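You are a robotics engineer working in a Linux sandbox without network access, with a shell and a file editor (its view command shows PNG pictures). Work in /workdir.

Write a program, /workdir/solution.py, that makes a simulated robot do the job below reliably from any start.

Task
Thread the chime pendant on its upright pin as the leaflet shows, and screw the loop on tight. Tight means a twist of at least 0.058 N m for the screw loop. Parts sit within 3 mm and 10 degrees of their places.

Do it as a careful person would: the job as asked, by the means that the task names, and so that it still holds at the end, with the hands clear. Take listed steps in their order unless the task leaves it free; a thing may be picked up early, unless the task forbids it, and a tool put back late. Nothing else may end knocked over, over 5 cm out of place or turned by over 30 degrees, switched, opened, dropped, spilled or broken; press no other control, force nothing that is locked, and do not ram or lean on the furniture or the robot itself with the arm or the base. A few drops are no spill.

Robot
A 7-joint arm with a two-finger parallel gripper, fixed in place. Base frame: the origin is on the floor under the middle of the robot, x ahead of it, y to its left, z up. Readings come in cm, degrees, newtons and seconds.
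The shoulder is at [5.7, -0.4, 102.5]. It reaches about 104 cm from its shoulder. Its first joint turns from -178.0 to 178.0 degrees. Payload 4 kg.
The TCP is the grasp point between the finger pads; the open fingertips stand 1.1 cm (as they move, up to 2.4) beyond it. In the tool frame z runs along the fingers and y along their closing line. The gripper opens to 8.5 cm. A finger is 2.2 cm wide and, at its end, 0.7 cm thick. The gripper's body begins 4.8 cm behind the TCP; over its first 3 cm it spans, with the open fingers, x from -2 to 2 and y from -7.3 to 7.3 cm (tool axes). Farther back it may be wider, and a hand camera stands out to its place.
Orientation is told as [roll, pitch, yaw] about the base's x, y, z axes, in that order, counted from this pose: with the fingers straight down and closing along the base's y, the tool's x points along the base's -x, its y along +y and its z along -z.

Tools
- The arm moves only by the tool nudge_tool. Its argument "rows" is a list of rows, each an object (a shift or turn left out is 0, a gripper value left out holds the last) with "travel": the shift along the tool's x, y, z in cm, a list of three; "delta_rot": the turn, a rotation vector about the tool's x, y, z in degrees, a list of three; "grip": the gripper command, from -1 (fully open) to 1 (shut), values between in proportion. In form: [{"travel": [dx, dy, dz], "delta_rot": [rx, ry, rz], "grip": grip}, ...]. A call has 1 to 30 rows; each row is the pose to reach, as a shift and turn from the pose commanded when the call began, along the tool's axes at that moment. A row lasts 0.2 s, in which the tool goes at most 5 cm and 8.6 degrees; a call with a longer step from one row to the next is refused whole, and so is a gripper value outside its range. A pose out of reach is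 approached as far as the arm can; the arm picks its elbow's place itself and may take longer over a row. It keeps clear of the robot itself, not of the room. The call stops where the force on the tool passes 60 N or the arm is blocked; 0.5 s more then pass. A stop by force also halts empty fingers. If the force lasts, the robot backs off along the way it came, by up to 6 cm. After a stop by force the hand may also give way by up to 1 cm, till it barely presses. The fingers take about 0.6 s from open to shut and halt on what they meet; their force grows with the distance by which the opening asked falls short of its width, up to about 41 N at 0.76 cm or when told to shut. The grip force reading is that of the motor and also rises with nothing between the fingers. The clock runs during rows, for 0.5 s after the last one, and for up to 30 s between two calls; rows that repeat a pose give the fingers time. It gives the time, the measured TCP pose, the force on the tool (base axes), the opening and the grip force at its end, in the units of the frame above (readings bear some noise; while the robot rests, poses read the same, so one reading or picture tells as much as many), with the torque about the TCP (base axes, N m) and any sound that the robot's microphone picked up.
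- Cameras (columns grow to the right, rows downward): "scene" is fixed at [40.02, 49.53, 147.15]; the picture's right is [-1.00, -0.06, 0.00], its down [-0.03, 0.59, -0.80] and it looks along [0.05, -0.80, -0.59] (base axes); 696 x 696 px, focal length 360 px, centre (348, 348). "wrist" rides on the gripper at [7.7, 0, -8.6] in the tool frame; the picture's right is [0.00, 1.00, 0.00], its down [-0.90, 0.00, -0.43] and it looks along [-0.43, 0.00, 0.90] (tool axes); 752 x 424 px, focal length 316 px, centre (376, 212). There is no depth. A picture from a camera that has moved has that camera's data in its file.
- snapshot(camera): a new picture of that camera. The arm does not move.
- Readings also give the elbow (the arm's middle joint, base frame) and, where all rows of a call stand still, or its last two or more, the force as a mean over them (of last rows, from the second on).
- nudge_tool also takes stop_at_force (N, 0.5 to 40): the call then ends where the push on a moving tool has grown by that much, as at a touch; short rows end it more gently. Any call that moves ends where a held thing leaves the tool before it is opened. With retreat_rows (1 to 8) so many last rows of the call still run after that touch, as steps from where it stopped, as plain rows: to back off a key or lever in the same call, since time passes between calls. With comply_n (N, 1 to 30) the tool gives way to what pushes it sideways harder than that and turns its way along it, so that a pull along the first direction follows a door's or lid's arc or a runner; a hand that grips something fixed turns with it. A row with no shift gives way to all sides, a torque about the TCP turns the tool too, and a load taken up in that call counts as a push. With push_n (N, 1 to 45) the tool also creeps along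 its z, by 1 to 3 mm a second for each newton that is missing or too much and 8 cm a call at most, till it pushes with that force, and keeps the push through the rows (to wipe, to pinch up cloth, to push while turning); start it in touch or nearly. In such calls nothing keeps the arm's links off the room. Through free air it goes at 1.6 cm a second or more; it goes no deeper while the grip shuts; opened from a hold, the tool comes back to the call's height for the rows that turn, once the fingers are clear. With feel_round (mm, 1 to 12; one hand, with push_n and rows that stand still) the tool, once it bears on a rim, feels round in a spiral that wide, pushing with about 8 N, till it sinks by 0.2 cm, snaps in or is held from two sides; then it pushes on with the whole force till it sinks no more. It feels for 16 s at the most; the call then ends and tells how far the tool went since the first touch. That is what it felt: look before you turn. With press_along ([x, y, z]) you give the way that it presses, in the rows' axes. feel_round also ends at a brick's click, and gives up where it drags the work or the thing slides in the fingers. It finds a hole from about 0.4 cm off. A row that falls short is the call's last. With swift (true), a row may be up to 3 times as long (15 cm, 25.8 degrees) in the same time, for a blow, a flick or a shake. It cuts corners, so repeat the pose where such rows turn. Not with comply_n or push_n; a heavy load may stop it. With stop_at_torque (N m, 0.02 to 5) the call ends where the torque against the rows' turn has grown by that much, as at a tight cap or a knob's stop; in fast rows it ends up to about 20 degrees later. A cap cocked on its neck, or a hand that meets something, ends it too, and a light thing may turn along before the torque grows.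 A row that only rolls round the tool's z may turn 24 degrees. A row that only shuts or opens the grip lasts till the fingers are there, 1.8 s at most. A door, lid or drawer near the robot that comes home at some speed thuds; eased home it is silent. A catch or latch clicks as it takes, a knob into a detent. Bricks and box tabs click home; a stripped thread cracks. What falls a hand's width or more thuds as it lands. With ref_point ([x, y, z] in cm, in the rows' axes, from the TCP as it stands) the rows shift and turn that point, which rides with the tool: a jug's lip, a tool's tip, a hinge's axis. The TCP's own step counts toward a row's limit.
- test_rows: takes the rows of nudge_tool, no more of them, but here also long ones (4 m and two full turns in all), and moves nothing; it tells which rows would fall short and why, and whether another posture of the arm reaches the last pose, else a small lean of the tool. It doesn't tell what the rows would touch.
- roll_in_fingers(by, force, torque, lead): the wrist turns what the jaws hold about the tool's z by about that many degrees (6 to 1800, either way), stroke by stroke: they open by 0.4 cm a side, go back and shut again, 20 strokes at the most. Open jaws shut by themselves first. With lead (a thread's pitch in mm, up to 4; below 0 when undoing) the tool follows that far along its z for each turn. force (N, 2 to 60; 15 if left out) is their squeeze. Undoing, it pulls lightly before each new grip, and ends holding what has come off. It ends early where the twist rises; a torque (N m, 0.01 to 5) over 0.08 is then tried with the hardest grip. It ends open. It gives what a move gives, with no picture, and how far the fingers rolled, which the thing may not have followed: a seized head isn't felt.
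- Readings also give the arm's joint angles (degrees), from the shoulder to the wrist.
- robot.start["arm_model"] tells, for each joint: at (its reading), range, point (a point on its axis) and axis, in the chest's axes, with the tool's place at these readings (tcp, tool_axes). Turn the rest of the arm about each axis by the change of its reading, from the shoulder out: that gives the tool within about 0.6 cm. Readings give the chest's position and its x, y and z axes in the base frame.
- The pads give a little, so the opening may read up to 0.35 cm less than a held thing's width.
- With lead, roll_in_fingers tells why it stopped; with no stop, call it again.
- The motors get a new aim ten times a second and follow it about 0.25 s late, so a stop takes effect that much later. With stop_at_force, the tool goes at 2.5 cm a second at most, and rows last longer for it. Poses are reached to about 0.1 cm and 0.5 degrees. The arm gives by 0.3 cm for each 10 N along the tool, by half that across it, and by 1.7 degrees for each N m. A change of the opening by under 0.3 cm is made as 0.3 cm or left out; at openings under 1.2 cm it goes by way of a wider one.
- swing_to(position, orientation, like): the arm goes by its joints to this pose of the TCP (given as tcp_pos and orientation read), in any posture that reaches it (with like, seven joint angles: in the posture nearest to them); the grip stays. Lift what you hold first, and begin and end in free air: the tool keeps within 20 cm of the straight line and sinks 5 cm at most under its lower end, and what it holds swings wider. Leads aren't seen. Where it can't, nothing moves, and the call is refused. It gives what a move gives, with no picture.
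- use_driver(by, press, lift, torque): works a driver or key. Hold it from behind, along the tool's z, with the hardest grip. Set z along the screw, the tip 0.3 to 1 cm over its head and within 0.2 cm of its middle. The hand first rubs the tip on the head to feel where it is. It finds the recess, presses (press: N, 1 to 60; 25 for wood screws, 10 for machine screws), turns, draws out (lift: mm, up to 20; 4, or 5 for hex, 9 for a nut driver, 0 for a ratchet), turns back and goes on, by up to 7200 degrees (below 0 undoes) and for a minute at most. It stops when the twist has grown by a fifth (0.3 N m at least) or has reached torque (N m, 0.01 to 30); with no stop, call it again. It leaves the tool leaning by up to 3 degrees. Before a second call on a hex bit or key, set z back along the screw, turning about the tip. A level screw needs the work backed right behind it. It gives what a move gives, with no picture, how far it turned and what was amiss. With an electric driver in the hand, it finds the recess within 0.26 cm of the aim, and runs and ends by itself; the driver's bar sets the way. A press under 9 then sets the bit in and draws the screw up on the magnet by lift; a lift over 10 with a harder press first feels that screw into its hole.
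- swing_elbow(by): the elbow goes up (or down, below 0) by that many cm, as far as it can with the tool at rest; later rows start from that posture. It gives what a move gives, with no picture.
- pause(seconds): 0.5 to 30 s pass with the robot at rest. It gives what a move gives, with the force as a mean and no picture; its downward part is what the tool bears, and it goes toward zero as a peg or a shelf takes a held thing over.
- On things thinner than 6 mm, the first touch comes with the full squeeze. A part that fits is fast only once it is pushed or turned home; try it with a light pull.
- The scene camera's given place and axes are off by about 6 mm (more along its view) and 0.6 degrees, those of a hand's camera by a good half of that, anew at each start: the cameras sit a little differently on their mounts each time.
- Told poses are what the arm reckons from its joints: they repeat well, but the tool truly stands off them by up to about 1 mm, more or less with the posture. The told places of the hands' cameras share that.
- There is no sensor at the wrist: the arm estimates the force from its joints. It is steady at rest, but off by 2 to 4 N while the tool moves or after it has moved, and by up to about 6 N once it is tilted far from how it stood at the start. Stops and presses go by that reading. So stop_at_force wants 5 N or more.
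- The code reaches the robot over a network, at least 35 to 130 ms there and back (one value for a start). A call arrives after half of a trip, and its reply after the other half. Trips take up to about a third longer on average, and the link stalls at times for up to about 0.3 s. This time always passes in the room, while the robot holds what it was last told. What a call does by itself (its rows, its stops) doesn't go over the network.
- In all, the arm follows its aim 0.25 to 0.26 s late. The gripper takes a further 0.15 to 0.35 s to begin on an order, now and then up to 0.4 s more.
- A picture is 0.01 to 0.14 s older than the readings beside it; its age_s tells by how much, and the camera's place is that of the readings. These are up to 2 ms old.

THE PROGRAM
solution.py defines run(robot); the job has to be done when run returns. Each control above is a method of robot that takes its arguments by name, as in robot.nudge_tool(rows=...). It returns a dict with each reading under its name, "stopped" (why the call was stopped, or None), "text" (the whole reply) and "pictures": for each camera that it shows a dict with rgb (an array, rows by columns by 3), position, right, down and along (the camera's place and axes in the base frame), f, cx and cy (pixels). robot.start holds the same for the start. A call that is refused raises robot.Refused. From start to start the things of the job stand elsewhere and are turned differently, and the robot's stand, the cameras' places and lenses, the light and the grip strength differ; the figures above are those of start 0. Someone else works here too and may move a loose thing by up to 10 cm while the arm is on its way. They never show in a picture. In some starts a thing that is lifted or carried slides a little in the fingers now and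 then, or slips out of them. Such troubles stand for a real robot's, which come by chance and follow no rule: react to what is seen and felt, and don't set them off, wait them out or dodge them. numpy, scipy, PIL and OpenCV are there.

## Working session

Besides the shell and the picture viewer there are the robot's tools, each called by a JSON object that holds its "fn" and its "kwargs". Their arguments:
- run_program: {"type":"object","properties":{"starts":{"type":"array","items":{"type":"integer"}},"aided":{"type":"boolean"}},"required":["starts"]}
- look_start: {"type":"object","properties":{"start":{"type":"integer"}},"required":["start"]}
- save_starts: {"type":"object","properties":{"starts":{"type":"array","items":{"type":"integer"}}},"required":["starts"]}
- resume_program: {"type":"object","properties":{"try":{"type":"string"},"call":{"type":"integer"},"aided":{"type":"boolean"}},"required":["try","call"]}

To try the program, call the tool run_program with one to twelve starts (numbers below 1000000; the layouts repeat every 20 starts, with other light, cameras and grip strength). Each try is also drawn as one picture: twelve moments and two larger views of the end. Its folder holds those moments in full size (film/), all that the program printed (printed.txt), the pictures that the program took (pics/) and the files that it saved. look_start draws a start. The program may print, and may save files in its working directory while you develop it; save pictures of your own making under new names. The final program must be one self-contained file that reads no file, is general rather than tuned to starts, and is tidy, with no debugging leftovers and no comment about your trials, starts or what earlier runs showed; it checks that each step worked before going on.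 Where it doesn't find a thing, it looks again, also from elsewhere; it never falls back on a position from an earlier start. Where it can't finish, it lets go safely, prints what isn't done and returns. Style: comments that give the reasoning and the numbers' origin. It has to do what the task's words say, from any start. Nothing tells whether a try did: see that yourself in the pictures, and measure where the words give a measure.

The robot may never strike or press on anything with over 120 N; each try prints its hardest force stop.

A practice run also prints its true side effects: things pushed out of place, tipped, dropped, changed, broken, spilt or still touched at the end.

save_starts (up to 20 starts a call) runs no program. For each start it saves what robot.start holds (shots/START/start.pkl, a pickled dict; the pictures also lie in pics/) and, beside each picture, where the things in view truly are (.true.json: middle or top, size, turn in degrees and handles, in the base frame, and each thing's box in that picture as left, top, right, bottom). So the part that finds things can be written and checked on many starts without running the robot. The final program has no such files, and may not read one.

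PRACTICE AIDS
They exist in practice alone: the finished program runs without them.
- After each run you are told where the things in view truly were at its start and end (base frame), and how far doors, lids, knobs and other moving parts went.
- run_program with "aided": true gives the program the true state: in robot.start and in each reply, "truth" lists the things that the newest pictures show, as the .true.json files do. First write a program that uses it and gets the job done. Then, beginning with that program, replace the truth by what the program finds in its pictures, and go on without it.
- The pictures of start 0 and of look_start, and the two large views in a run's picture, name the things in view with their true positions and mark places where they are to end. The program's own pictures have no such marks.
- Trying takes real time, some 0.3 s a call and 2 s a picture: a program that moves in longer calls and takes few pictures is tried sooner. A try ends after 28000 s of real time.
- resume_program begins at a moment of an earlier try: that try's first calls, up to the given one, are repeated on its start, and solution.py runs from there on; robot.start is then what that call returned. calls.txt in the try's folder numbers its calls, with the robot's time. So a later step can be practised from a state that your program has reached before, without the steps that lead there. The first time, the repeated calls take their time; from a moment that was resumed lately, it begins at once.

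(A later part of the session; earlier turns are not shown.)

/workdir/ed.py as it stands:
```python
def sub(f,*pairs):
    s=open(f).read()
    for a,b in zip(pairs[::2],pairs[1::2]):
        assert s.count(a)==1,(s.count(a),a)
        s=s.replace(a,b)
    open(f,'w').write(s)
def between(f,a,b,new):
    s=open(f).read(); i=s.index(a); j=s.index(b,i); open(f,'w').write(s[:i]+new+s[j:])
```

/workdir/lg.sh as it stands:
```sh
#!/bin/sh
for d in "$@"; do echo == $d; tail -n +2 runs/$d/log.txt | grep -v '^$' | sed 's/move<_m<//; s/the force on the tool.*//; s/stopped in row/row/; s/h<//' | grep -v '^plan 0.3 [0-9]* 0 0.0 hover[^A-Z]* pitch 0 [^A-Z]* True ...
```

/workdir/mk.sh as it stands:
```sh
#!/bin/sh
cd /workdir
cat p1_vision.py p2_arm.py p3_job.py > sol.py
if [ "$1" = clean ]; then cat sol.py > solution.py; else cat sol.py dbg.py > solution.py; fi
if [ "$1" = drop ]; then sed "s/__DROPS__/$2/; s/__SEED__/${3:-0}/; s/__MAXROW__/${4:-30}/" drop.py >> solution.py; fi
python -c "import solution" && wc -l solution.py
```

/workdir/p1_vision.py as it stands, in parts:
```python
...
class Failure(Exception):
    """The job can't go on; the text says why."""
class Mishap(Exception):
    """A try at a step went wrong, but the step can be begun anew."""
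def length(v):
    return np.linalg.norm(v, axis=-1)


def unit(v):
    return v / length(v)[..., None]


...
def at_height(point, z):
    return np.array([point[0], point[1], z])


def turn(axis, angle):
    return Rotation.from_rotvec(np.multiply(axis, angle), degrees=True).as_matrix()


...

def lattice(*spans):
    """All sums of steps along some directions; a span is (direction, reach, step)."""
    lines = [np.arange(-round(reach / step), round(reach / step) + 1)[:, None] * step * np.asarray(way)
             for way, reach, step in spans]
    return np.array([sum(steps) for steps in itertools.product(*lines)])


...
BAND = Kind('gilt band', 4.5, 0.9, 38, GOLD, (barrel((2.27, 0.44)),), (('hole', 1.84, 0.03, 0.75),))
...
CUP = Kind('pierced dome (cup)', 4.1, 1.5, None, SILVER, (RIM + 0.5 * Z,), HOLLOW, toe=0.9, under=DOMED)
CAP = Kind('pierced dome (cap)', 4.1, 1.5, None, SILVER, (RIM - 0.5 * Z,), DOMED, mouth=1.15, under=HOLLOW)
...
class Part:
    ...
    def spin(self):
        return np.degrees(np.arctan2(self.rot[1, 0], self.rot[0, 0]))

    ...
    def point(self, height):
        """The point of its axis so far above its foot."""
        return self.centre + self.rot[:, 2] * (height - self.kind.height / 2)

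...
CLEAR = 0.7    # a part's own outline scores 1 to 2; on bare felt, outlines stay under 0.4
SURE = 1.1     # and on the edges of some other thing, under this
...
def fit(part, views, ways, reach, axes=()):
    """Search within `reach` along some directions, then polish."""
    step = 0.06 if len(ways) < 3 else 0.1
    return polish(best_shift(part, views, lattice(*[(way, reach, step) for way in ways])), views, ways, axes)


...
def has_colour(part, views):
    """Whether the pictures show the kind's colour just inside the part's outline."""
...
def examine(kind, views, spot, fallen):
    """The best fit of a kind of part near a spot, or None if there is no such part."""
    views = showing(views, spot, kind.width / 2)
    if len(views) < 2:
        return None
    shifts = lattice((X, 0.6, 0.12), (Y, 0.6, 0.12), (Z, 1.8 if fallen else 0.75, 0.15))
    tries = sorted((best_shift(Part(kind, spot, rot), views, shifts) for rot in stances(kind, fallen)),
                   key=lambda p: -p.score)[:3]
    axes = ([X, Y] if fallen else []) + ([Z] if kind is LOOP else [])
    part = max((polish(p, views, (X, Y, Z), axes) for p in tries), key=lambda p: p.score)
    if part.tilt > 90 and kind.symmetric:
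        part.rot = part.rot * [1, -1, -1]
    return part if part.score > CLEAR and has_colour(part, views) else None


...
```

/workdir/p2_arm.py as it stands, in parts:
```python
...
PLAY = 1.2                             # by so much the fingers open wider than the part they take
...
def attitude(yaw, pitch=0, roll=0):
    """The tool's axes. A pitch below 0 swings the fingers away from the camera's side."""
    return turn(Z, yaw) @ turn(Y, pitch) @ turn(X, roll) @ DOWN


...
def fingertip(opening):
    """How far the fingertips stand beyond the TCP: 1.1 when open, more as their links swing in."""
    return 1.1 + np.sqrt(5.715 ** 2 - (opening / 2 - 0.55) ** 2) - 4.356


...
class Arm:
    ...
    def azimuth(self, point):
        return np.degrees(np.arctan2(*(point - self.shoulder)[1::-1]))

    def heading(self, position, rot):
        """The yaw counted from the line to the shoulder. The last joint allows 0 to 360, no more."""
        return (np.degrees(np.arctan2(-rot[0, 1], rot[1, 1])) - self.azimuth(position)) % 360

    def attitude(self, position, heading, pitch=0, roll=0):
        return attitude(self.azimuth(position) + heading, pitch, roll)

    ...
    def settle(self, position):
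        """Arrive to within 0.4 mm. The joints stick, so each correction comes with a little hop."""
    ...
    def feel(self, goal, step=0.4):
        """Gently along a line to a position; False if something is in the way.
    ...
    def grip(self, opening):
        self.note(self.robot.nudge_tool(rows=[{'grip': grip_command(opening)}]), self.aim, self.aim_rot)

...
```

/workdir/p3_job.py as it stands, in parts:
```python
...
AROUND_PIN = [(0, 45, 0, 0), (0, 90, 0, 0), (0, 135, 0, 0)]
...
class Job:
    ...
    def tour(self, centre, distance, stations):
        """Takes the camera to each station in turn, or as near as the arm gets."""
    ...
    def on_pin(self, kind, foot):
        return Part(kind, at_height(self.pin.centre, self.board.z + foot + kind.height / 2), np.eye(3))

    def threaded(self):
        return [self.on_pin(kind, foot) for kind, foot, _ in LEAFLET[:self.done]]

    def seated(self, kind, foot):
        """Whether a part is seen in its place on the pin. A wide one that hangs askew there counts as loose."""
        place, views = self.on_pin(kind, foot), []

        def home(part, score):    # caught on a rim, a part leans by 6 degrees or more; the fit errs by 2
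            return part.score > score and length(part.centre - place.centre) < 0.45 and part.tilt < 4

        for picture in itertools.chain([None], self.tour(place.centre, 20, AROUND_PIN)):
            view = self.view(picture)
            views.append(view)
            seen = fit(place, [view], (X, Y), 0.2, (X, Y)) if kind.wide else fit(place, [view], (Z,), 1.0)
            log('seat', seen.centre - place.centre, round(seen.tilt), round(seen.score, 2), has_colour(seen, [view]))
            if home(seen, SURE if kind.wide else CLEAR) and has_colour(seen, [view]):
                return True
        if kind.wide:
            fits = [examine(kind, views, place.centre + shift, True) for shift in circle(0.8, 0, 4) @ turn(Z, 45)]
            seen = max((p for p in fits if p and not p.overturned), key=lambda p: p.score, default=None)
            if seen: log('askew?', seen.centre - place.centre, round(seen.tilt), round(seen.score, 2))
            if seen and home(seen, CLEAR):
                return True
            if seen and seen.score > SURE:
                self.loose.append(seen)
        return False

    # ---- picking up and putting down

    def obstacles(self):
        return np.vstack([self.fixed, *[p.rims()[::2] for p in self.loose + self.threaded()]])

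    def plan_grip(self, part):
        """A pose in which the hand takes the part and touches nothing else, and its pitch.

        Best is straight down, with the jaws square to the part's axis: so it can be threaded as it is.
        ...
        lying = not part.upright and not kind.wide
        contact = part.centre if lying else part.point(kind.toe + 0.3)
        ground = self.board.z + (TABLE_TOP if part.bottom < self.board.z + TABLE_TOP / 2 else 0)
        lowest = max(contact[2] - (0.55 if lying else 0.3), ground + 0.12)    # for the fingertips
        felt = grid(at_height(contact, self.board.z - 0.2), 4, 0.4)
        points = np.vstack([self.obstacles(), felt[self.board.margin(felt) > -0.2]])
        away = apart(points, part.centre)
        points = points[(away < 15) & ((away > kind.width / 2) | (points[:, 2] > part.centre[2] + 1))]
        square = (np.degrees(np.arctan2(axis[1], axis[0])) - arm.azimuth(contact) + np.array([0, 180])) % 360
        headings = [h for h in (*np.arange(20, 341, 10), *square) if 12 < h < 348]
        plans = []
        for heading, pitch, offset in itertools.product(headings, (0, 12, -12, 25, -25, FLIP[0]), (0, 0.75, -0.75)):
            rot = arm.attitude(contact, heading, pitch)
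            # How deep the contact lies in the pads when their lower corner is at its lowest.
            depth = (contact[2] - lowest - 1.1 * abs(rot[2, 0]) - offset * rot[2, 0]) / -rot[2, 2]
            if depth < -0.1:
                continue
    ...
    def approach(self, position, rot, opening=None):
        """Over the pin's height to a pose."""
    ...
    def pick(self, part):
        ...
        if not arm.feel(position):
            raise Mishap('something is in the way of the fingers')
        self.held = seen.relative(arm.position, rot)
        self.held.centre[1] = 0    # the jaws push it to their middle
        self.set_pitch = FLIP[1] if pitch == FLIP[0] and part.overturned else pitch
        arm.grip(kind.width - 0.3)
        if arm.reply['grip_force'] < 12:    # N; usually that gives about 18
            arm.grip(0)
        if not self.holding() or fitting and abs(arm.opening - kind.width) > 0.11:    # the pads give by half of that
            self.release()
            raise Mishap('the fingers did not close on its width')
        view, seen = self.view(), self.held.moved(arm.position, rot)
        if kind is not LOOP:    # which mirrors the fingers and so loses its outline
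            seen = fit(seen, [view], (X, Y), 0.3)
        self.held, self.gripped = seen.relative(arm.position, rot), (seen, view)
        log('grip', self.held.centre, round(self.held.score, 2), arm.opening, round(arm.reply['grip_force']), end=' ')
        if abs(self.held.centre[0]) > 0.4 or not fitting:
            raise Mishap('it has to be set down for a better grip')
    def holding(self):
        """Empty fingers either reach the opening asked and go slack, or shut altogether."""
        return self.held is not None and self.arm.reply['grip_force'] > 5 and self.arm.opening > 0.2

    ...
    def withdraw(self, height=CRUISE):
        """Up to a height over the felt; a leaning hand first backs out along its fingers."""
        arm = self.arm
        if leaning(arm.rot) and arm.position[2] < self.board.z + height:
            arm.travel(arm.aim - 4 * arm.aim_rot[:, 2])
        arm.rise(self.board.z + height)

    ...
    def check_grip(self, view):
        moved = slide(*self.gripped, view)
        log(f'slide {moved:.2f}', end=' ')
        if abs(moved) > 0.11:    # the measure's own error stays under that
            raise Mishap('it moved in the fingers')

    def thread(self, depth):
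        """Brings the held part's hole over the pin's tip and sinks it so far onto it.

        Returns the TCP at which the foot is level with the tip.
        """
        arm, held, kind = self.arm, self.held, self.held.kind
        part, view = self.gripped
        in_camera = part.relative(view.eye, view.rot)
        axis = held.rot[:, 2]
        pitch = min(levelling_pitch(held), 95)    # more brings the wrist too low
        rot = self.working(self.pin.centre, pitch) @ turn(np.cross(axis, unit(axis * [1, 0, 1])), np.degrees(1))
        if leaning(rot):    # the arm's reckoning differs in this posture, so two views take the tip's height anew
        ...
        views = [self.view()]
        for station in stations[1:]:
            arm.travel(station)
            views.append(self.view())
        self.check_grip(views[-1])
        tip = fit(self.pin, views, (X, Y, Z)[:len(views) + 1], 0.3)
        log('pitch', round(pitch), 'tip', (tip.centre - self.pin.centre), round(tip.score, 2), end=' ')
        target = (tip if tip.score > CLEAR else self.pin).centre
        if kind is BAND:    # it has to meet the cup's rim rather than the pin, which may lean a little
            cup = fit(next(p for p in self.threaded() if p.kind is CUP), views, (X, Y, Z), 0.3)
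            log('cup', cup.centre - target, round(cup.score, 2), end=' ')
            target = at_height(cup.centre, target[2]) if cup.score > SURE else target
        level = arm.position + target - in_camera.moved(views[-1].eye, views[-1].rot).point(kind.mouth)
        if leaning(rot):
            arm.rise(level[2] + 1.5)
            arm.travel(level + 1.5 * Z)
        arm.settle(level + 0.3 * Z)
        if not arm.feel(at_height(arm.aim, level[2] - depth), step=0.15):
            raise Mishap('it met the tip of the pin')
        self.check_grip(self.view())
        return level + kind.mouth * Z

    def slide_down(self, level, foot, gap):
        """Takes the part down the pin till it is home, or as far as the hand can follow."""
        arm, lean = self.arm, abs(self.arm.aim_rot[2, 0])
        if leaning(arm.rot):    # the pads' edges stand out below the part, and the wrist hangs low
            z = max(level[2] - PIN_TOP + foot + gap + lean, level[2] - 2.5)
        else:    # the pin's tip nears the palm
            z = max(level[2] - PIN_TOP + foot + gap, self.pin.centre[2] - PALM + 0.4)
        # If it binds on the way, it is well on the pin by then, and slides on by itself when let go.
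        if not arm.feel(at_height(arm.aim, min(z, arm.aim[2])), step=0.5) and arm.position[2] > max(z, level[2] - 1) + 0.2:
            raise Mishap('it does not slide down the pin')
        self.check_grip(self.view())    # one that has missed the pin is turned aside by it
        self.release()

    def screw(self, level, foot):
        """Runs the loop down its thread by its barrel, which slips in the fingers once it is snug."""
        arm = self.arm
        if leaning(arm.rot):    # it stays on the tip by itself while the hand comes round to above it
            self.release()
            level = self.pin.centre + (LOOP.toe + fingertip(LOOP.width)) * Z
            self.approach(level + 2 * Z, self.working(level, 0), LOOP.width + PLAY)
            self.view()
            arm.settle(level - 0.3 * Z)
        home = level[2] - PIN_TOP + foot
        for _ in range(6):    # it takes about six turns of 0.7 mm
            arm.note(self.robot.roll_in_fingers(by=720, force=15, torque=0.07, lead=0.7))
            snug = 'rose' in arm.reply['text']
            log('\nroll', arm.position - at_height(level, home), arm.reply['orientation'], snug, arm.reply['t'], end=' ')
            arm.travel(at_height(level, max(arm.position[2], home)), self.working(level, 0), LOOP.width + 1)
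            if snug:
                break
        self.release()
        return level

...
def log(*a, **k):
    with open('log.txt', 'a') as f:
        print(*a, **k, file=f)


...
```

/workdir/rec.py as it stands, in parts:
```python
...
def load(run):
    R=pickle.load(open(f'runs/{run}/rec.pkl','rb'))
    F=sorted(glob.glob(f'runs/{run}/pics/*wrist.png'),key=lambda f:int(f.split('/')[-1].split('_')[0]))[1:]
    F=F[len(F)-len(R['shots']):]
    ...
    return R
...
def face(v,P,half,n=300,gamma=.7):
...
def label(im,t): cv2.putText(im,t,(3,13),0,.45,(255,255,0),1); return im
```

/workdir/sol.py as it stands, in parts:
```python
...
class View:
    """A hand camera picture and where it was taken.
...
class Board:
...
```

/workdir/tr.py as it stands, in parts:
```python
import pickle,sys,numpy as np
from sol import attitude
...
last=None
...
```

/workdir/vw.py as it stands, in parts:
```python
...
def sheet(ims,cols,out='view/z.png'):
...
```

```bash
cd /workdir && python - <<'E'
from ed import *
sub('p1_vision.py',
"""    shifts = lattice((X, 0.6, 0.12), (Y, 0.6, 0.12), (Z, 1.8 if fallen else 0.75, 0.15))
""",
"""    reach = 1.2 if kind.wide else 0.6
    shifts = lattice((X, reach, 0.12), (Y, reach, 0.12), (Z, 1.8 if fallen else 0.75, 0.15))
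""")
between('p3_job.py',"    def seated(self, kind, foot):","    # ---- picking up and putting down",
'''    def seen_at(self, place):
        """A part as it is seen at its place on the pin, or None. A wide one may hang askew there."""
        kind, views = place.kind, []
        for picture in itertools.chain([None], self.tour(place.centre, 20, AROUND_PIN)):
            view = self.view(picture)
            views.append(view)
            seen = fit(place, [view], (X, Y), 0.2, (X, Y)) if kind.wide else fit(place, [view], (Z,), 1.0)
            log('seat', seen.centre - place.centre, round(seen.tilt), round(seen.score, 2), has_colour(seen, [view]))
            if (seen.score > (SURE if kind.wide else CLEAR) and length(seen.centre - place.centre) < 0.45
                    and has_colour(seen, [view])):
                return seen
        seen = examine(kind, views, place.centre, True) if kind.wide else None
        if seen: log('askew?', seen.centre - place.centre, round(seen.tilt), round(seen.score, 2))
        if seen and not seen.overturned and length(seen.centre - place.centre) < (2 if kind is BAND else 0.45):
            return seen
        return None

''')
sub('p3_job.py',
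"""        if kind is BAND:    # it has to meet the cup's rim rather than the pin, which may lean a little
            cup = fit(next(p for p in self.threaded() if p.kind is CUP), views, (X, Y, Z), 0.3)
            log('cup', cup.centre - target, round(cup.score, 2), end=' ')
            target = at_height(cup.centre, target[2]) if cup.score > SURE else target
""","",
"""        self.check_grip(self.view())
        return level + kind.mouth * Z
""",
"""        self.check_grip(self.view())
        if kind in (BAND, CAP):    # these have to meet the rim below, which has play, on a pin that may lean
            below = fit([p for p in self.threaded() if p.kind.wide][-1], views, (X, Y, Z), 0.3)
            log('below', below.centre - target, round(below.score, 2), end=' ')
            level = level + at_height(below.centre - target, 0) * (below.score > SURE)
        return level + kind.mouth * Z
""",
"Returns the TCP at which the foot is level with the tip.",
"Returns the TCP at which the foot is level with the tip, and right above its place.",
"""        # If it binds on the way, it is well on the pin by then, and slides on by itself when let go.
        if not arm.feel(at_height(arm.aim, min(z, arm.aim[2])), step=0.5) and arm.position[2] > max(z, level[2] - 1) + 0.2:
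            raise Mishap('it does not slide down the pin')
""",
"""        goal = at_height(level, min(z, arm.aim[2]))
        if not arm.feel(goal, step=0.5):    # if it binds lower down, it slides on by itself when let go
            if arm.position[2] > max(z, level[2] - 1) + 0.2:
                raise Mishap('it does not slide down the pin')
        elif self.held.kind.wide:
            arm.settle(goal)
""",
"""    def screw(self, level, foot):
""",
'''    def nudge(self, dome, place):
        """Pushes the high side of a dome off the rim that it has caught on, by shutting the jaws along its lean."""
        arm, kind, way = self.arm, dome.kind, unit(at_height(dome.rot[:, 2], 0))
        # The fingertips stay above that rim.
        position = at_height(dome.centre + 0.2 * way, place.point(kind.toe + 0.35)[2] + fingertip(kind.width))
        heading = 30 + (bearing(way) - arm.azimuth(position) + 60) % 180
        self.approach(position + 2 * Z, arm.attitude(position, heading), kind.width + PLAY)
        if arm.feel(position):
            arm.grip(kind.width + 0.05)
            arm.grip(kind.width + PLAY)
        self.withdraw()

    def seated(self, kind, foot):
        """Whether a part is in its place. A band that isn't counts as loose again, to be lifted off."""
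        place = self.on_pin(kind, foot)
        for _ in range(4):
            seen = self.seen_at(place)
            if not seen or seen.tilt < 4:    # caught on a rim, it leans by 6 degrees or more; the fit errs by 2
                return bool(seen)
            if kind is BAND:
                self.loose.append(seen)
                return False
            self.nudge(seen, place)
        raise Failure(f'the {kind.name} stays askew on the pin')

    def screw(self, level, foot):
''',
"""        if not self.holding() or fitting and abs(arm.opening - kind.width) > 0.11:    # the pads give by half of that
""",
"""        # The pads give by 0.05. A small part that lies may be taken by its ends, but never the pin instead of it.
        slack = 0.11 if fitting else 0.3 if kind.wide else 0.75 * kind.width
        if not self.holding() or abs(arm.opening - kind.width) > slack:
""",
"np.degrees(np.arctan2(axis[1], axis[0])) - arm.azimuth(contact)","bearing(axis) - arm.azimuth(contact)")
sub('p1_vision.py',
"""def lattice(*spans):""",
'''def bearing(v):
    """The direction of a vector as seen from above."""
    return np.degrees(np.arctan2(v[1], v[0]))


def lattice(*spans):''',
"np.degrees(np.arctan2(self.rot[1, 0], self.rot[0, 0]))","bearing(self.rot[:, 0])")
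sub('p2_arm.py',"np.degrees(np.arctan2(*(point - self.shoulder)[1::-1]))","bearing(point - self.shoulder)",
"(np.degrees(np.arctan2(-rot[0, 1], rot[1, 1])) - self.azimuth(position)) % 360","(bearing(rot[:, 1]) - 90 - self.azimuth(position)) % 360")
E
cat > skew.py <<'E'


# ---- deliberate mis-aim of the band for practice
_sd = Job.slide_down; _sk = []
def _s(self, level, foot, gap):
    kind = self.held.kind
    if kind in (BAND, CAP) and kind not in _sk:
        _sk.append(kind)
        w = (abs(self.mount).sum() * 1e6 + 100 * len(_sk)) % 360
        d = (0.2 if kind is BAND else 0.25) * turn(Z, w) @ X
        log('\nSKEW', d)
        level = level + d
    return _sd(self, level, foot, gap)
Job.slide_down = _s
_add = Job.add
def _a(self, *step):
    if self.done == 6: raise Failure('practice ends')
    return _add(self, *step)
Job.add = _a
E
./mk.sh && cat skew.py >> solution.py && python -c "import solution"
```

```text
1350 solution.py
```

{"fn": "run_program", "kwargs": {"starts": [42,43,16,17], "aided": true}}

```text
start 42: the program ran to its end; ended at 370 s after 243 calls; force stops 0; side effects: none; picture: runs/026_start42/film.png
truly, at the start (base frame, cm): carnelian bead middle [55.0, 8.0, 92.3], turned -90.0 degrees; pierced dome middle [64.5, 10.0, 92.6], turned -90.0 degrees; chime ball middle [55.0, 18.5, 92.6], turned -90.0 degrees; gilt band middle [64.5, 18.5, 92.3], turned -90.0 degrees; pierced dome middle [64.5, -10.0, 92.6], turned -90.0 degrees; fluted spacer middle [55.0, -13.2, 92.1], turned -90.0 degrees; turquoise bead middle [60.9, -18.5, 92.4], turned -90.0 degrees; lapis bead middle [55.0, 13.2, 92.3], turned -90.0 degrees; fluted spacer middle [55.0, -18.5, 92.1], turned -90.0 degrees; carnelian bead middle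 [66.7, -18.5, 92.3], turned -90.0 degrees; screw loop middle [54.3, 0.0, 93.0], turned -90.0 degrees; pendant pin middle [60.5, 0.0, 96.8], turned -90.0 degrees; bead board middle [60.5, 0.0, 91.4], turned -90.0 degrees
truly, at the end (base frame, cm): pierced dome middle [60.4, 0.0, 95.3], turned -29.0 degrees; chime ball middle [60.4, -0.1, 95.7], turned -38.0 degrees; gilt band middle [60.4, 0.0, 96.2], turned -40.0 degrees; pierced dome middle [60.4, 0.0, 97.0], turned -12.0 degrees; turquoise bead middle [60.9, -18.5, 92.4], turned -90.0 degrees; lapis bead middle [55.0, 13.2, 92.3], turned -90.0 degrees; carnelian bead middle [66.7, -18.5, 92.3], turned -90.0 degrees; screw loop middle [54.3, 0.0, 93.0], turned -90.0 degrees; pendant pin middle [60.4, 0.0, 96.8], turned -90.0 degrees; bead board middle [60.5, 0.0, 91.4], turned -90.0 degrees; pendant leaflet middle [79.5, 1.4, 102.0], turned -90.0 degrees; binding wire spool middle [81.0, -22.5, 92.5], turned -90.0 degrees; medium doming die middle [81.0, 27.0, 92.6], turned -90.0 degrees; parts dish middle [80.5, -33.0, 90.9], turned -90.0 degrees; blued steel bar middle [98.6, 10.8, 90.7], turned 89.0 degrees
Step 5, gilt band: it has to be set down for a better grip.
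Stopped: practice ends. Not done: fluted spacer, turquoise bead, lapis bead, fluted spacer, carnelian bead, screw loop

start 43: the program ran to its end; ended at 426 s after 270 calls; force stops 0; side effects: none; picture: runs/026_start43/film.png
truly, at the start (base frame, cm): carnelian bead middle [60.0, 13.0, 92.3], turned -90.0 degrees; fluted spacer middle [60.0, -3.0, 92.1], turned -90.0 degrees; pierced dome middle [69.5, 15.0, 92.6], turned -90.0 degrees; chime ball middle [60.0, 23.5, 92.6], turned -90.0 degrees; gilt band middle [69.5, 23.5, 92.3], turned -90.0 degrees; pierced dome middle [69.5, -5.0, 92.6], turned -90.0 degrees; fluted spacer middle [60.0, -8.2, 92.1], turned -90.0 degrees; turquoise bead middle [65.9, -13.5, 92.4], turned -90.0 degrees; fluted spacer middle [60.0, -13.5, 92.1], turned -90.0 degrees; carnelian bead middle [71.7, -13.5, 92.3], turned -90.0 degrees; screw loop middle [59.3, 5.0, 93.0], turned -90.0 degrees; pendant pin middle [65.5, 5.0, 96.8], turned -90.0 degrees; bead board middle [65.5, 5.0, 91.4], turned -90.0 degrees
truly, at the end (base frame, cm): carnelian bead middle [65.5, 5.0, 93.6], turned -29.0 degrees; fluted spacer middle [65.6, 5.0, 94.3], turned -8.0 degrees; pierced dome middle [65.5, 5.1, 95.3], turned -44.0 degrees; chime ball middle [65.5, 5.0, 95.7], turned -36.0 degrees; gilt band middle [65.5, 5.0, 96.2], turned -53.0 degrees; pierced dome middle [65.5, 5.0, 97.0], turned -11.0 degrees; lapis bead middle [60.0, 18.2, 92.3], turned -90.0 degrees; carnelian bead middle [71.7, -13.5, 92.3], turned -90.0 degrees; screw loop middle [59.3, 5.0, 93.0], turned -90.0 degrees; pendant pin middle [65.5, 5.0, 96.8], turned -90.0 degrees; bead board middle [65.5, 5.0, 91.4], turned -90.0 degrees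; pendant leaflet middle [84.5, 5.8, 102.0], turned -90.0 degrees; binding wire spool middle [86.0, -17.5, 92.5], turned -90.0 degrees; medium doming die middle [86.0, 32.0, 92.6], turned -90.0 degrees; hand file middle [93.0, -27.5, 91.1], turned -86.0 degrees; parts dish middle [85.5, -28.0, 90.9], turned -90.0 degrees
Step 3, pierced dome (cup): it slipped out of the fingers.
Step 5, gilt band: it has to be set down for a better grip.
Stopped: practice ends. Not done: fluted spacer, turquoise bead, lapis bead, fluted spacer, carnelian bead, screw loop

start 16: the program ran to its end; ended at 525 s after 356 calls; force stops 0; side effects: none; picture: runs/026_start16/film.png
truly, at the start (base frame, cm): carnelian bead middle [45.0, -2.0, 92.3], turned -90.0 degrees; fluted spacer middle [45.0, -18.0, 92.1], turned -90.0 degrees; pierced dome middle [54.5, 0.0, 92.6], turned -90.0 degrees; chime ball middle [45.0, 8.5, 92.6], turned -90.0 degrees; gilt band middle [54.5, 8.5, 92.3], turned -90.0 degrees; pierced dome middle [54.5, -20.0, 92.6], turned -90.0 degrees; fluted spacer middle [45.0, -23.2, 92.1], turned -90.0 degrees; turquoise bead middle [50.9, -28.5, 92.4], turned -90.0 degrees; lapis bead middle [45.0, 3.2, 92.3], turned -90.0 degrees; fluted spacer middle [45.0, -28.5, 92.1], turned -90.0 degrees; carnelian bead middle [56.7, -28.5, 92.3], turned -90.0 degrees; screw loop middle [44.3, -10.0, 93.0], turned -90.0 degrees; pendant pin middle [50.5, -10.0, 96.8], turned -90.0 degrees; bead board middle [50.5, -10.0, 91.4], turned -90.0 degrees; pendant leaflet middle [69.5, -9.2, 102.0], turned -90.0 degrees; medium doming die middle [71.0, 17.0, 92.6], turned -90.0 degrees
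truly, at the end (base frame, cm): carnelian bead middle [50.5, -10.0, 93.6], turned -23.0 degrees; fluted spacer middle [51.6, -11.0, 93.1], turned 21.0 degrees; pierced dome middle [54.5, 0.0, 92.6], turned -90.0 degrees; chime ball middle [45.0, 8.5, 92.6], turned -90.0 degrees; gilt band middle [54.5, 8.5, 92.3], turned -90.0 degrees; pierced dome middle [54.5, -20.0, 92.6], turned -90.0 degrees; fluted spacer middle [45.0, -23.2, 92.1], turned -90.0 degrees; turquoise bead middle [50.9, -28.5, 92.4], turned -90.0 degrees; lapis bead middle [45.0, 3.2, 92.3], turned -90.0 degrees; screw loop middle [44.3, -10.0, 93.0], turned -90.0 degrees; pendant pin middle [50.5, -10.0, 96.8], turned -90.0 degrees; bead board middle [50.5, -10.0, 91.4], turned -90.0 degrees; pendant leaflet middle [69.5, -9.2, 102.0], turned -90.0 degrees; medium doming die middle [71.0, 17.0, 92.6], turned -90.0 degrees; binding wire spool middle [71.0, -32.5, 92.5], turned -90.0 degrees; hand file middle [78.0, -42.5, 91.1], turned -86.0 degrees
Step 2, fluted spacer: it slipped out of the fingers.
Step 2, fluted spacer: the fingers did not close on its width.
Step 2, fluted spacer: the fingers did not close on its width.
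Step 2, fluted spacer: the fingers did not close on its width.
Step 2, fluted spacer: the fingers did not close on its width.
Step 2, fluted spacer: the fingers did not close on its width.
Step 2, fluted spacer: the fingers did not close on its width.
Step 2, fluted spacer: the fingers did not close on its width.
Step 2, fluted spacer: the fingers did not close on its width.
Step 2, fluted spacer: the fingers did not close on its width.
Stopped: the fluted spacer could not be brought to its place. Not done: fluted spacer, pierced dome (cup), chime ball, gilt band, pierced dome (cap), fluted spacer, turquoise bead, lapis bead, fluted spacer, carnelian bead, screw loop

start 17: the program ran to its end; ended at 458 s after 297 calls; force stops 0; side effects: none; picture: runs/026_start17/film.png
truly, at the start (base frame, cm): carnelian bead middle [45.0, 3.0, 92.3], turned -90.0 degrees; fluted spacer middle [45.0, -13.0, 92.1], turned -90.0 degrees; pierced dome middle [54.5, 5.0, 92.6], turned -90.0 degrees; chime ball middle [45.0, 13.5, 92.6], turned -90.0 degrees; gilt band middle [54.5, 13.5, 92.3], turned -90.0 degrees; pierced dome middle [54.5, -15.0, 92.6], turned -90.0 degrees; fluted spacer middle [45.0, -18.2, 92.1], turned -90.0 degrees; turquoise bead middle [50.9, -23.5, 92.4], turned -90.0 degrees; lapis bead middle [45.0, 8.2, 92.3], turned -90.0 degrees; fluted spacer middle [45.0, -23.5, 92.1], turned -90.0 degrees; carnelian bead middle [56.7, -23.5, 92.3], turned -90.0 degrees; screw loop middle [44.3, -5.0, 93.0], turned -90.0 degrees; pendant pin middle [50.5, -5.0, 96.8], turned -90.0 degrees
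truly, at the end (base frame, cm): fluted spacer middle [50.5, -5.1, 94.3], turned -5.0 degrees; pierced dome middle [50.6, -5.1, 95.3], turned 43.0 degrees; chime ball middle [50.6, -5.1, 95.7], turned -47.0 degrees; gilt band middle [50.6, -5.2, 96.2], turned 98.0 degrees; pierced dome middle [50.6, -5.1, 97.0], turned -2.0 degrees; fluted spacer middle [45.0, -18.2, 92.1], turned -90.0 degrees; turquoise bead middle [50.9, -23.5, 92.4], turned -90.0 degrees; lapis bead middle [45.0, 8.2, 92.3], turned -90.0 degrees; fluted spacer middle [45.0, -23.5, 92.1], turned -90.0 degrees; carnelian bead middle [56.7, -23.5, 92.3], turned -90.0 degrees; screw loop middle [44.3, -5.0, 93.0], turned -90.0 degrees; pendant pin middle [50.6, -5.1, 96.8], turned -90.0 degrees; bead board middle [50.5, -5.0, 91.4], turned -90.0 degrees; pendant leaflet middle [69.5, -4.2, 102.0], turned -90.0 degrees; binding wire spool middle [71.0, -27.5, 92.5], turned -90.0 degrees; medium doming die middle [71.0, 22.0, 92.6], turned -90.0 degrees
Step 3, pierced dome (cup): it met the tip of the pin.
Step 5, gilt band: it has to be set down for a better grip.
Stopped: the pierced dome (cap) stays askew on the pin. Not done: pierced dome (cap), fluted spacer, turquoise bead, lapis bead, fluted spacer, carnelian bead, screw loop
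```

```bash
cd /workdir && ./lg.sh 026_start42 026_start43 026_start16 026_start17 | grep -v "short"
```

```text
== 026_start42
plan 0.3 20 0 0.0 hover gilt band [ 0.02 -0.05] 2.43 grip [0.03 0.02 1.84] 2.17 4.51 17 slide 0.00 pitch 0 tip [-0.02 -0.04  0.  ] 1.21 slide 0.00 below [-0.05  0.06 -6.88] 1.76 
SKEW [-0.19  0.05  0.  ]
slide 0.00 seat [-0.58  0.19  0.  ] 10 2.43 True
seat [-0.56  0.16  0.  ] 11 2.35 True
seat [-0.56  0.15  0.  ] 7 2.14 True
seat [-0.53  0.17  0.  ] 7 2.06 True
askew? [-0.58  0.16  0.14] 11 2.44
plan 0.3 161 0 0.75 hover gilt band [ 0.01 -0.01] 2.45 grip [ 0.78 -0.03  1.81] 2.24 4.51 18 
MISHAP 161 it has to be set down for a better grip
  stop 166 feel<put_down<recover<add<_a [60.41, 13.75, 94.31] [-1.0, -0.9, 5.9] 3.9 row 10: 
found gilt band [60.93 13.07 91.62] 0 [0. 0. 1.] 2.51
plan 0.3 20 0 0.0 hover d dome (cap) [ 0.   -0.03] 1.49 grip [-0.02 -0.03  1.61] 1.01 4.06 18 slide 0.00 pitch 0 tip [-0.01 -0.07  0.  ] 1.09 slide 0.00 below [-0.14  0.1  -6.11] 2.36 
SKEW [-0.02 -0.25  0.  ]
slide 0.00 seat [-0.13 -0.07  0.  ] 4 1.39 True
seat [-0.15  0.01  0.  ] 1 1.53 True
== 026_start43
plan 0.3 20 0 0.0 hover d dome (cup) [ 0.01 -0.  ] 1.5 grip [ 0.05 -0.02  2.38] 1.05 4.08 17   stop 85 travel<thread<add<_a [65.47, 12.07, 97.88] [0.9, 0.4, -0.8] 3.6 row 4: the held thing left the tool; the commande
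MISHAP 85 it slipped out of the fingers
found pierced dome (cup) [67.25 13.36 92.09] 0 [0. 0. 1.] 1.44
plan 0.3 20 0 0.0 hover gilt band [-0.02 -0.04] 2.47 grip [-0.03  0.    1.92] 2.28 4.52 17 slide 0.00 pitch 0 tip [0.04 0.01 0.  ] 0.85 slide 0.00 below [-0.02  0.02 -6.91] 1.71 
SKEW [-0.2  -0.04  0.  ]
slide 0.00 seat [-0.31  0.05  0.  ] 7 2.35 True
plan 0.3 180 12 -0.0 hover gilt band [-0.04 -0.11] 2.26 grip [ 0.01 -0.03  2.12] 1.84 4.52 17 
MISHAP 185 it has to be set down for a better grip
found gilt band [65.31 19.07 91.79] 0 [0. 0. 1.] 2.53
plan 0.3 20 0 0.0 hover d dome (cap) [ 0.01 -0.01] 1.48 grip [ 0.07 -0.01  1.63] 0.94 4.08 17 slide 0.00 pitch 0 tip [ 0.03 -0.02  0.  ] 1.05 slide 0.00 below [-0.04  0.07 -6.05] 2.43 
SKEW [ 0.09 -0.23  0.  ]
slide 0.00 seat [-0.03  0.    0.  ] 4 1.28 True
seat [0.   0.13 0.  ] 4 1.26 True
seat [0.03 0.04 0.  ] 2 1.34 True
== 026_start16
plan 0.3 20 0 0.0 hover luted spacer [ 0.02 -0.  ] 1.72 grip [-0.05 -0.    2.27] 1.58 1.41 17   stop 62 travel<approaccarry<thread<add<_a [50.57, -11.48, 106.39] [0.8, 0.0, 1.0] 1.08 row 10: the held thing left the tool; the command
MISHAP 62 it slipped out of the fingers
seat [ 0.    0.   -0.65] 0 1.46 False
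seat [ 0.    0.   -0.99] 0 1.5 False
seat [ 0.    0.   -0.85] 0 1.46 False
seat [ 0.    0.   -0.65] 0 1.38 False
found fluted spacer [ 51.06 -11.3   93.15] 0 [0. 0. 1.] 1.39
plan 0.2 102 -12 -0.75 hover luted spacer [0.01 0.03] 1.38 
MISHAP 96 the fingers did not close on its width
seat [ 0.    0.   -0.54] 0 1.31 False
seat [ 0.    0.   -0.88] 0 1.52 False
seat [ 0.    0.   -0.92] 0 1.43 False
seat [ 0.    0.   -0.63] 0 1.36 False
found fluted spacer [ 51.08 -11.28  93.15] 0 [0. 0. 1.] 1.41
plan 0.19 102 -12 -0.75 hover luted spacer [0.01 0.04] 1.41 
MISHAP 127 the fingers did not close on its width
seat [ 0.    0.   -0.52] 0 1.36 False
seat [ 0.    0.   -1.02] 0 1.49 False
seat [ 0.    0.   -0.87] 0 1.38 False
seat [ 0.    0.   -0.48] 0 1.39 False
found fluted spacer [ 51.11 -11.25  93.15] 0 [0. 0. 1.] 1.4
plan 0.19 111 -12 -0.75 hover luted spacer [0.01 0.03] 1.47 
MISHAP 158 the fingers did not close on its width
seat [ 0.    0.   -0.57] 0 1.3 False
seat [ 0.    0.   -1.05] 0 1.51 False
seat [ 0.    0.   -0.91] 0 1.43 False
seat [ 0.    0.   -0.59] 0 1.2 False
found fluted spacer [ 51.09 -11.27  93.15] 0 [0. 0. 1.] 1.39
plan 0.19 102 -12 -0.75 hover luted spacer [0.03 0.01] 1.37 
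MISHAP 189 the fingers did not close on its width
seat [ 0.    0.   -0.52] 0 1.37 False
seat [ 0.    0.   -1.11] 0 1.51 False
seat [ 0.    0.   -0.82] 0 1.34 False
seat [ 0.    0.   -0.61] 0 1.15 False
found fluted spacer [ 51.2  -11.25  93.15] 0 [0. 0. 1.] 1.46
plan 0.19 111 -12 -0.75 hover luted spacer [0.01 0.03] 1.53 
MISHAP 221 the fingers did not close on its width
seat [ 0.    0.   -0.55] 0 1.35 False
seat [ 0.    0.   -1.08] 0 1.52 False
seat [ 0.   0.  -0.8] 0 1.4 False
seat [ 0.    0.   -0.68] 0 1.2 False
found fluted spacer [ 51.42 -11.18  93.15] 0 [0. 0. 1.] 1.48
plan 0.18 111 -12 -0.75 hover luted spacer [0.   0.04] 1.47 
MISHAP 253 the fingers did not close on its width
seat [ 0.    0.   -0.51] 0 1.31 False
seat [ 0.    0.   -1.05] 0 1.5 False
seat [ 0.    0.   -0.88] 0 1.4 False
seat [ 0.    0.   -0.63] 0 1.31 False
found fluted spacer [ 51.41 -11.08  93.15] 0 [0. 0. 1.] 1.4
plan 0.16 111 -12 -0.75 hover luted spacer [ 0.   -0.01] 1.48 
MISHAP 285 the fingers did not close on its width
seat [ 0.    0.   -0.52] 0 1.28 False
seat [ 0.    0.   -1.05] 0 1.54 False
seat [ 0.    0.   -0.97] 0 1.33 False
seat [ 0.    0.   -0.61] 0 1.2 False
found fluted spacer [ 51.53 -11.05  93.15] 0 [0. 0. 1.] 1.48
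plan 0.17 13 12 0.75 hover luted spacer [ 0.01 -0.  ] 1.67 
MISHAP 317 the fingers did not close on its width
seat [ 0.    0.   -1.36] 0 1.48 False
seat [ 0.    0.   -1.12] 0 1.5 False
seat [ 0.    0.   -0.85] 0 1.35 False
seat [ 0.   0.  -0.6] 0 1.33 False
found fluted spacer [ 51.36 -11.14  93.15] 0 [0. 0. 1.] 1.56
plan 0.17 111 -12 -0.75 hover luted spacer [-0.01  0.01] 1.48 
MISHAP 348 the fingers did not close on its width
seat [ 0.    0.   -0.45] 0 1.23 False
seat [ 0.    0.   -1.11] 0 1.51 False
seat [ 0.    0.   -0.92] 0 1.45 False
seat [ 0.    0.   -0.45] 0 1.32 False
== 026_start17
plan 0.3 20 0 0.0 hover d dome (cup) [-0.03 -0.01] 1.47 grip [-0.02  0.04  2.35] 1.17 4.08 17 slide 0.00 pitch 0 tip [0.03 0.01 0.  ] 1.22   stop 90 feel<thread<add<_a [50.53, -5.05, 105.36] [0.7, -1.1, -0.4] 4.08 row 6: 
  stop 92 feel<thread<add<_a [50.41, -5.1, 105.39] [0.2, -0.5, -0.9] 4.08 row 4: 
MISHAP 92 it met the tip of the pin
found pierced dome (cup) [50.42  7.56 91.93] 0 [0. 0. 1.] 1.39
plan 0.3 20 0 0.0 hover gilt band [0.01 0.01] 2.28 grip [0.04 0.03 1.86] 1.99 4.52 17 slide 0.00 pitch 0 tip [ 0.05 -0.03  0.  ] 1.17 slide 0.00 below [-0.06  0.01 -6.77] 1.41 
SKEW [0.2  0.03 0.  ]
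slide 0.00 seat [0.32 0.08 0.  ] 7 2.3 True
plan 0.3 20 12 -0.0 hover gilt band [-0.02 -0.03] 2.35 grip [ 0.04 -0.01  2.03] 2.04 4.55 16 
MISHAP 197 it has to be set down for a better grip
found gilt band [50.36  8.99 91.63] 0 [0. 0. 1.] 2.39
plan 0.3 17 0 0.0 hover d dome (cap) [0.01 0.02] 1.66 grip [0.01 0.02 1.61] 1.24 4.08 21 slide 0.00 pitch 0 tip [ 0.03 -0.01  0.  ] 1.19 slide 0.00 below [ 0.02  0.12 -6.23] 2.35 
SKEW [-0.08  0.24  0.  ]
slide 0.00 seat [0.03 0.18 0.  ] 11 1.45 True
seat [-0.05  0.04  0.  ] 7 1.3 True
seat [0.13 0.01 0.  ] 10 1.52 True
seat [ 0.06 -0.11  0.  ] 5 1.19 True
```

```bash
cd /workdir && python tr.py 026_start16 spacer 88 100; python tr.py 026_start16 spacer 310 319; cat > u9.py <<'E'
import sys,glob,time
from sol import *
from rec import *
ims=[]
R=load('026_start16'); b=Board(*R['board'])
S=[s for s in R['shots'] if 60<s['call']<105]
print([(s['call'],s['name'].split('<')[1:4]) for s in S])
for s in S[-8:]:
    v=View(s['pic'],R['mount'],R['drift'],b.balance)
    im,to=face(v,np.array([51.06,-11.3,93.15]),4,n=260,gamma=.9); ims.append(label(im,f"{s['call']}"))
sheet(ims,4)
E
python u9.py
```

```text
88 nudg travel<approach 142.0 [ 50.93 -13.58 100.44] 86.2 w 2.61 0 0.6  [51.1, -11.2, 93.1] t0 y33.0 hand[-0.79  0.04  7.68]
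89 snap picture<view [51.1, -11.2, 93.1] t0 y33.0 hand[-0.79  0.04  7.68]
90 nudg travel<pick 143.4 [ 50.92 -12.7   96.35] 86.2 w 2.61 0 1.1  [51.1, -11.2, 93.1] t0 y33.0 hand[-0.79 -0.06  3.49]
91 nudg feel<pick 145.0 [ 50.95 -12.54  95.56] 86.2 w 2.61 0 0.4  [51.1, -11.2, 93.1] t0 y33.0 hand[-0.8  -0.04  2.69]
92 nudg grip<pick 146.1 [ 51.   -12.55  95.48] 86.1 w 1.11 0 0.7  [51.1, -11.2, 93.1] t0 y33.0 hand[-0.84 -0.01  2.61]
93 nudg grip<pick 147.4 [ 51.   -12.6   95.63] 86.1 w 0.0 29 3.2  [51.1, -11.2, 93.2] t0 y33.0 hand[-0.88  0.    2.66]
94 nudg grip<release 148.6 [ 50.95 -12.49  95.54] 86.1 w 2.01 0 0.9  [51.1, -11.2, 93.1] t0 y33.0 hand[-0.78 -0.06  2.65]
95 nudg travel<withdraw 149.9 [ 50.91 -13.39  99.48] 86.1 w 2.01 0 -0.7  [51.1, -11.2, 93.1] t0 y33.0 hand[-0.86 -0.03  6.69]
96 nudg travel<rise 151.2 [ 50.91 -13.42 106.43] 86.0 w 2.01 0 -0.9  [51.1, -11.2, 93.1] t0 y33.0 hand[ 0.59 -0.01 13.5 ]
97 snap picture<view [51.1, -11.2, 93.1] t0 y33.0 hand[ 0.59 -0.01 13.5 ]
98 nudg tour<seen_at 153.9 [ 53.51  -8.18 106.38] 32.3 w 8.49 0 0.9  [51.1, -11.2, 93.1] t0 y33.0 hand[ 3.67 -1.26 13.27]
99 snap picture<tour [51.1, -11.2, 93.1] t0 y33.0 hand[ 3.67 -1.26 13.27]
100 nudg tour<seen_at 156.3 [ 51.3   -6.57 106.39] 77.1 w 8.49 0 0.8  [51.1, -11.2, 93.1] t0 y33.0 hand[ 4.58 -0.86 13.28]
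310 snap picture<view [51.6, -11.0, 93.1] t0 y18.0 hand[0.7  0.09 7.61]
311 nudg travel<pick 462.7 [ 52.94 -11.02  96.31] 0.0 w 2.61 0 1.0  [51.6, -11.0, 93.1] t0 y18.0 hand[0.66 0.02 3.42]
312 nudg feel<pick 464.0 [ 52.84 -11.02  95.52] 0.0 w 2.61 0 1.7  [51.6, -11.0, 93.1] t0 y18.0 hand[0.72 0.02 2.62]
313 nudg grip<pick 465.6 [ 52.74 -11.05  95.54] 0.0 w 1.08 0 1.7  [51.5, -11.1, 93.1] t0 y18.0 hand[ 0.71 -0.05  2.64]
314 nudg grip<pick 467.9 [ 52.84 -11.06  95.63] 0.0 w 0.0 29 2.1  [51.4, -11.1, 93.1] t0 y21.0 hand[ 0.89 -0.04  2.77]
315 nudg grip<release 469.0 [ 52.79 -11.06  95.53] 0.0 w 2.01 0 0.2  [51.4, -11.1, 93.1] t0 y21.0 hand[ 0.86 -0.04  2.66]
316 nudg travel<withdraw 470.4 [ 53.6  -11.01  99.47] 0.0 w 2.01 0 -0.2  [51.4, -11.1, 93.1] t0 y21.0 hand[ 0.85 -0.09  6.69]
317 nudg travel<rise 471.7 [ 53.66 -11.04 106.42] 0.0 w 2.01 0 0.1  [51.4, -11.1, 93.1] t0 y21.0 hand[-0.51 -0.06 13.5 ]
318 snap picture<view [51.4, -11.1, 93.1] t0 y21.0 hand[-0.51 -0.06 13.5 ]
319 nudg tour<seen_at 473.7 [ 53.45  -8.12 106.4 ] 32.1 w 8.52 0 0.2  [51.4, -11.1, 93.1] t0 y21.0 hand[ 3.3  -1.46 13.3 ]
[(65, ['view', 'seen_at', 'seated']), (68, ['tour', 'seen_at', 'seated']), (70, ['tour', 'seen_at', 'seated']), (72, ['tour', 'seen_at', 'seated']), (76, ['overview', 'check_board', 'next_part']), (78, ['tour', 'look', 'search']), (80, ['tour', 'look', 'search']), (82, ['tour', 'look', 'search']), (84, ['tour', 'look', 'search']), (89, ['view', 'pick', 'add']), (97, ['view', 'seen_at', 'seated']), (99, ['tour', 'seen_at', 'seated']), (101, ['tour', 'seen_at', 'seated']), (103, ['tour', 'seen_at', 'seated'])]
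```

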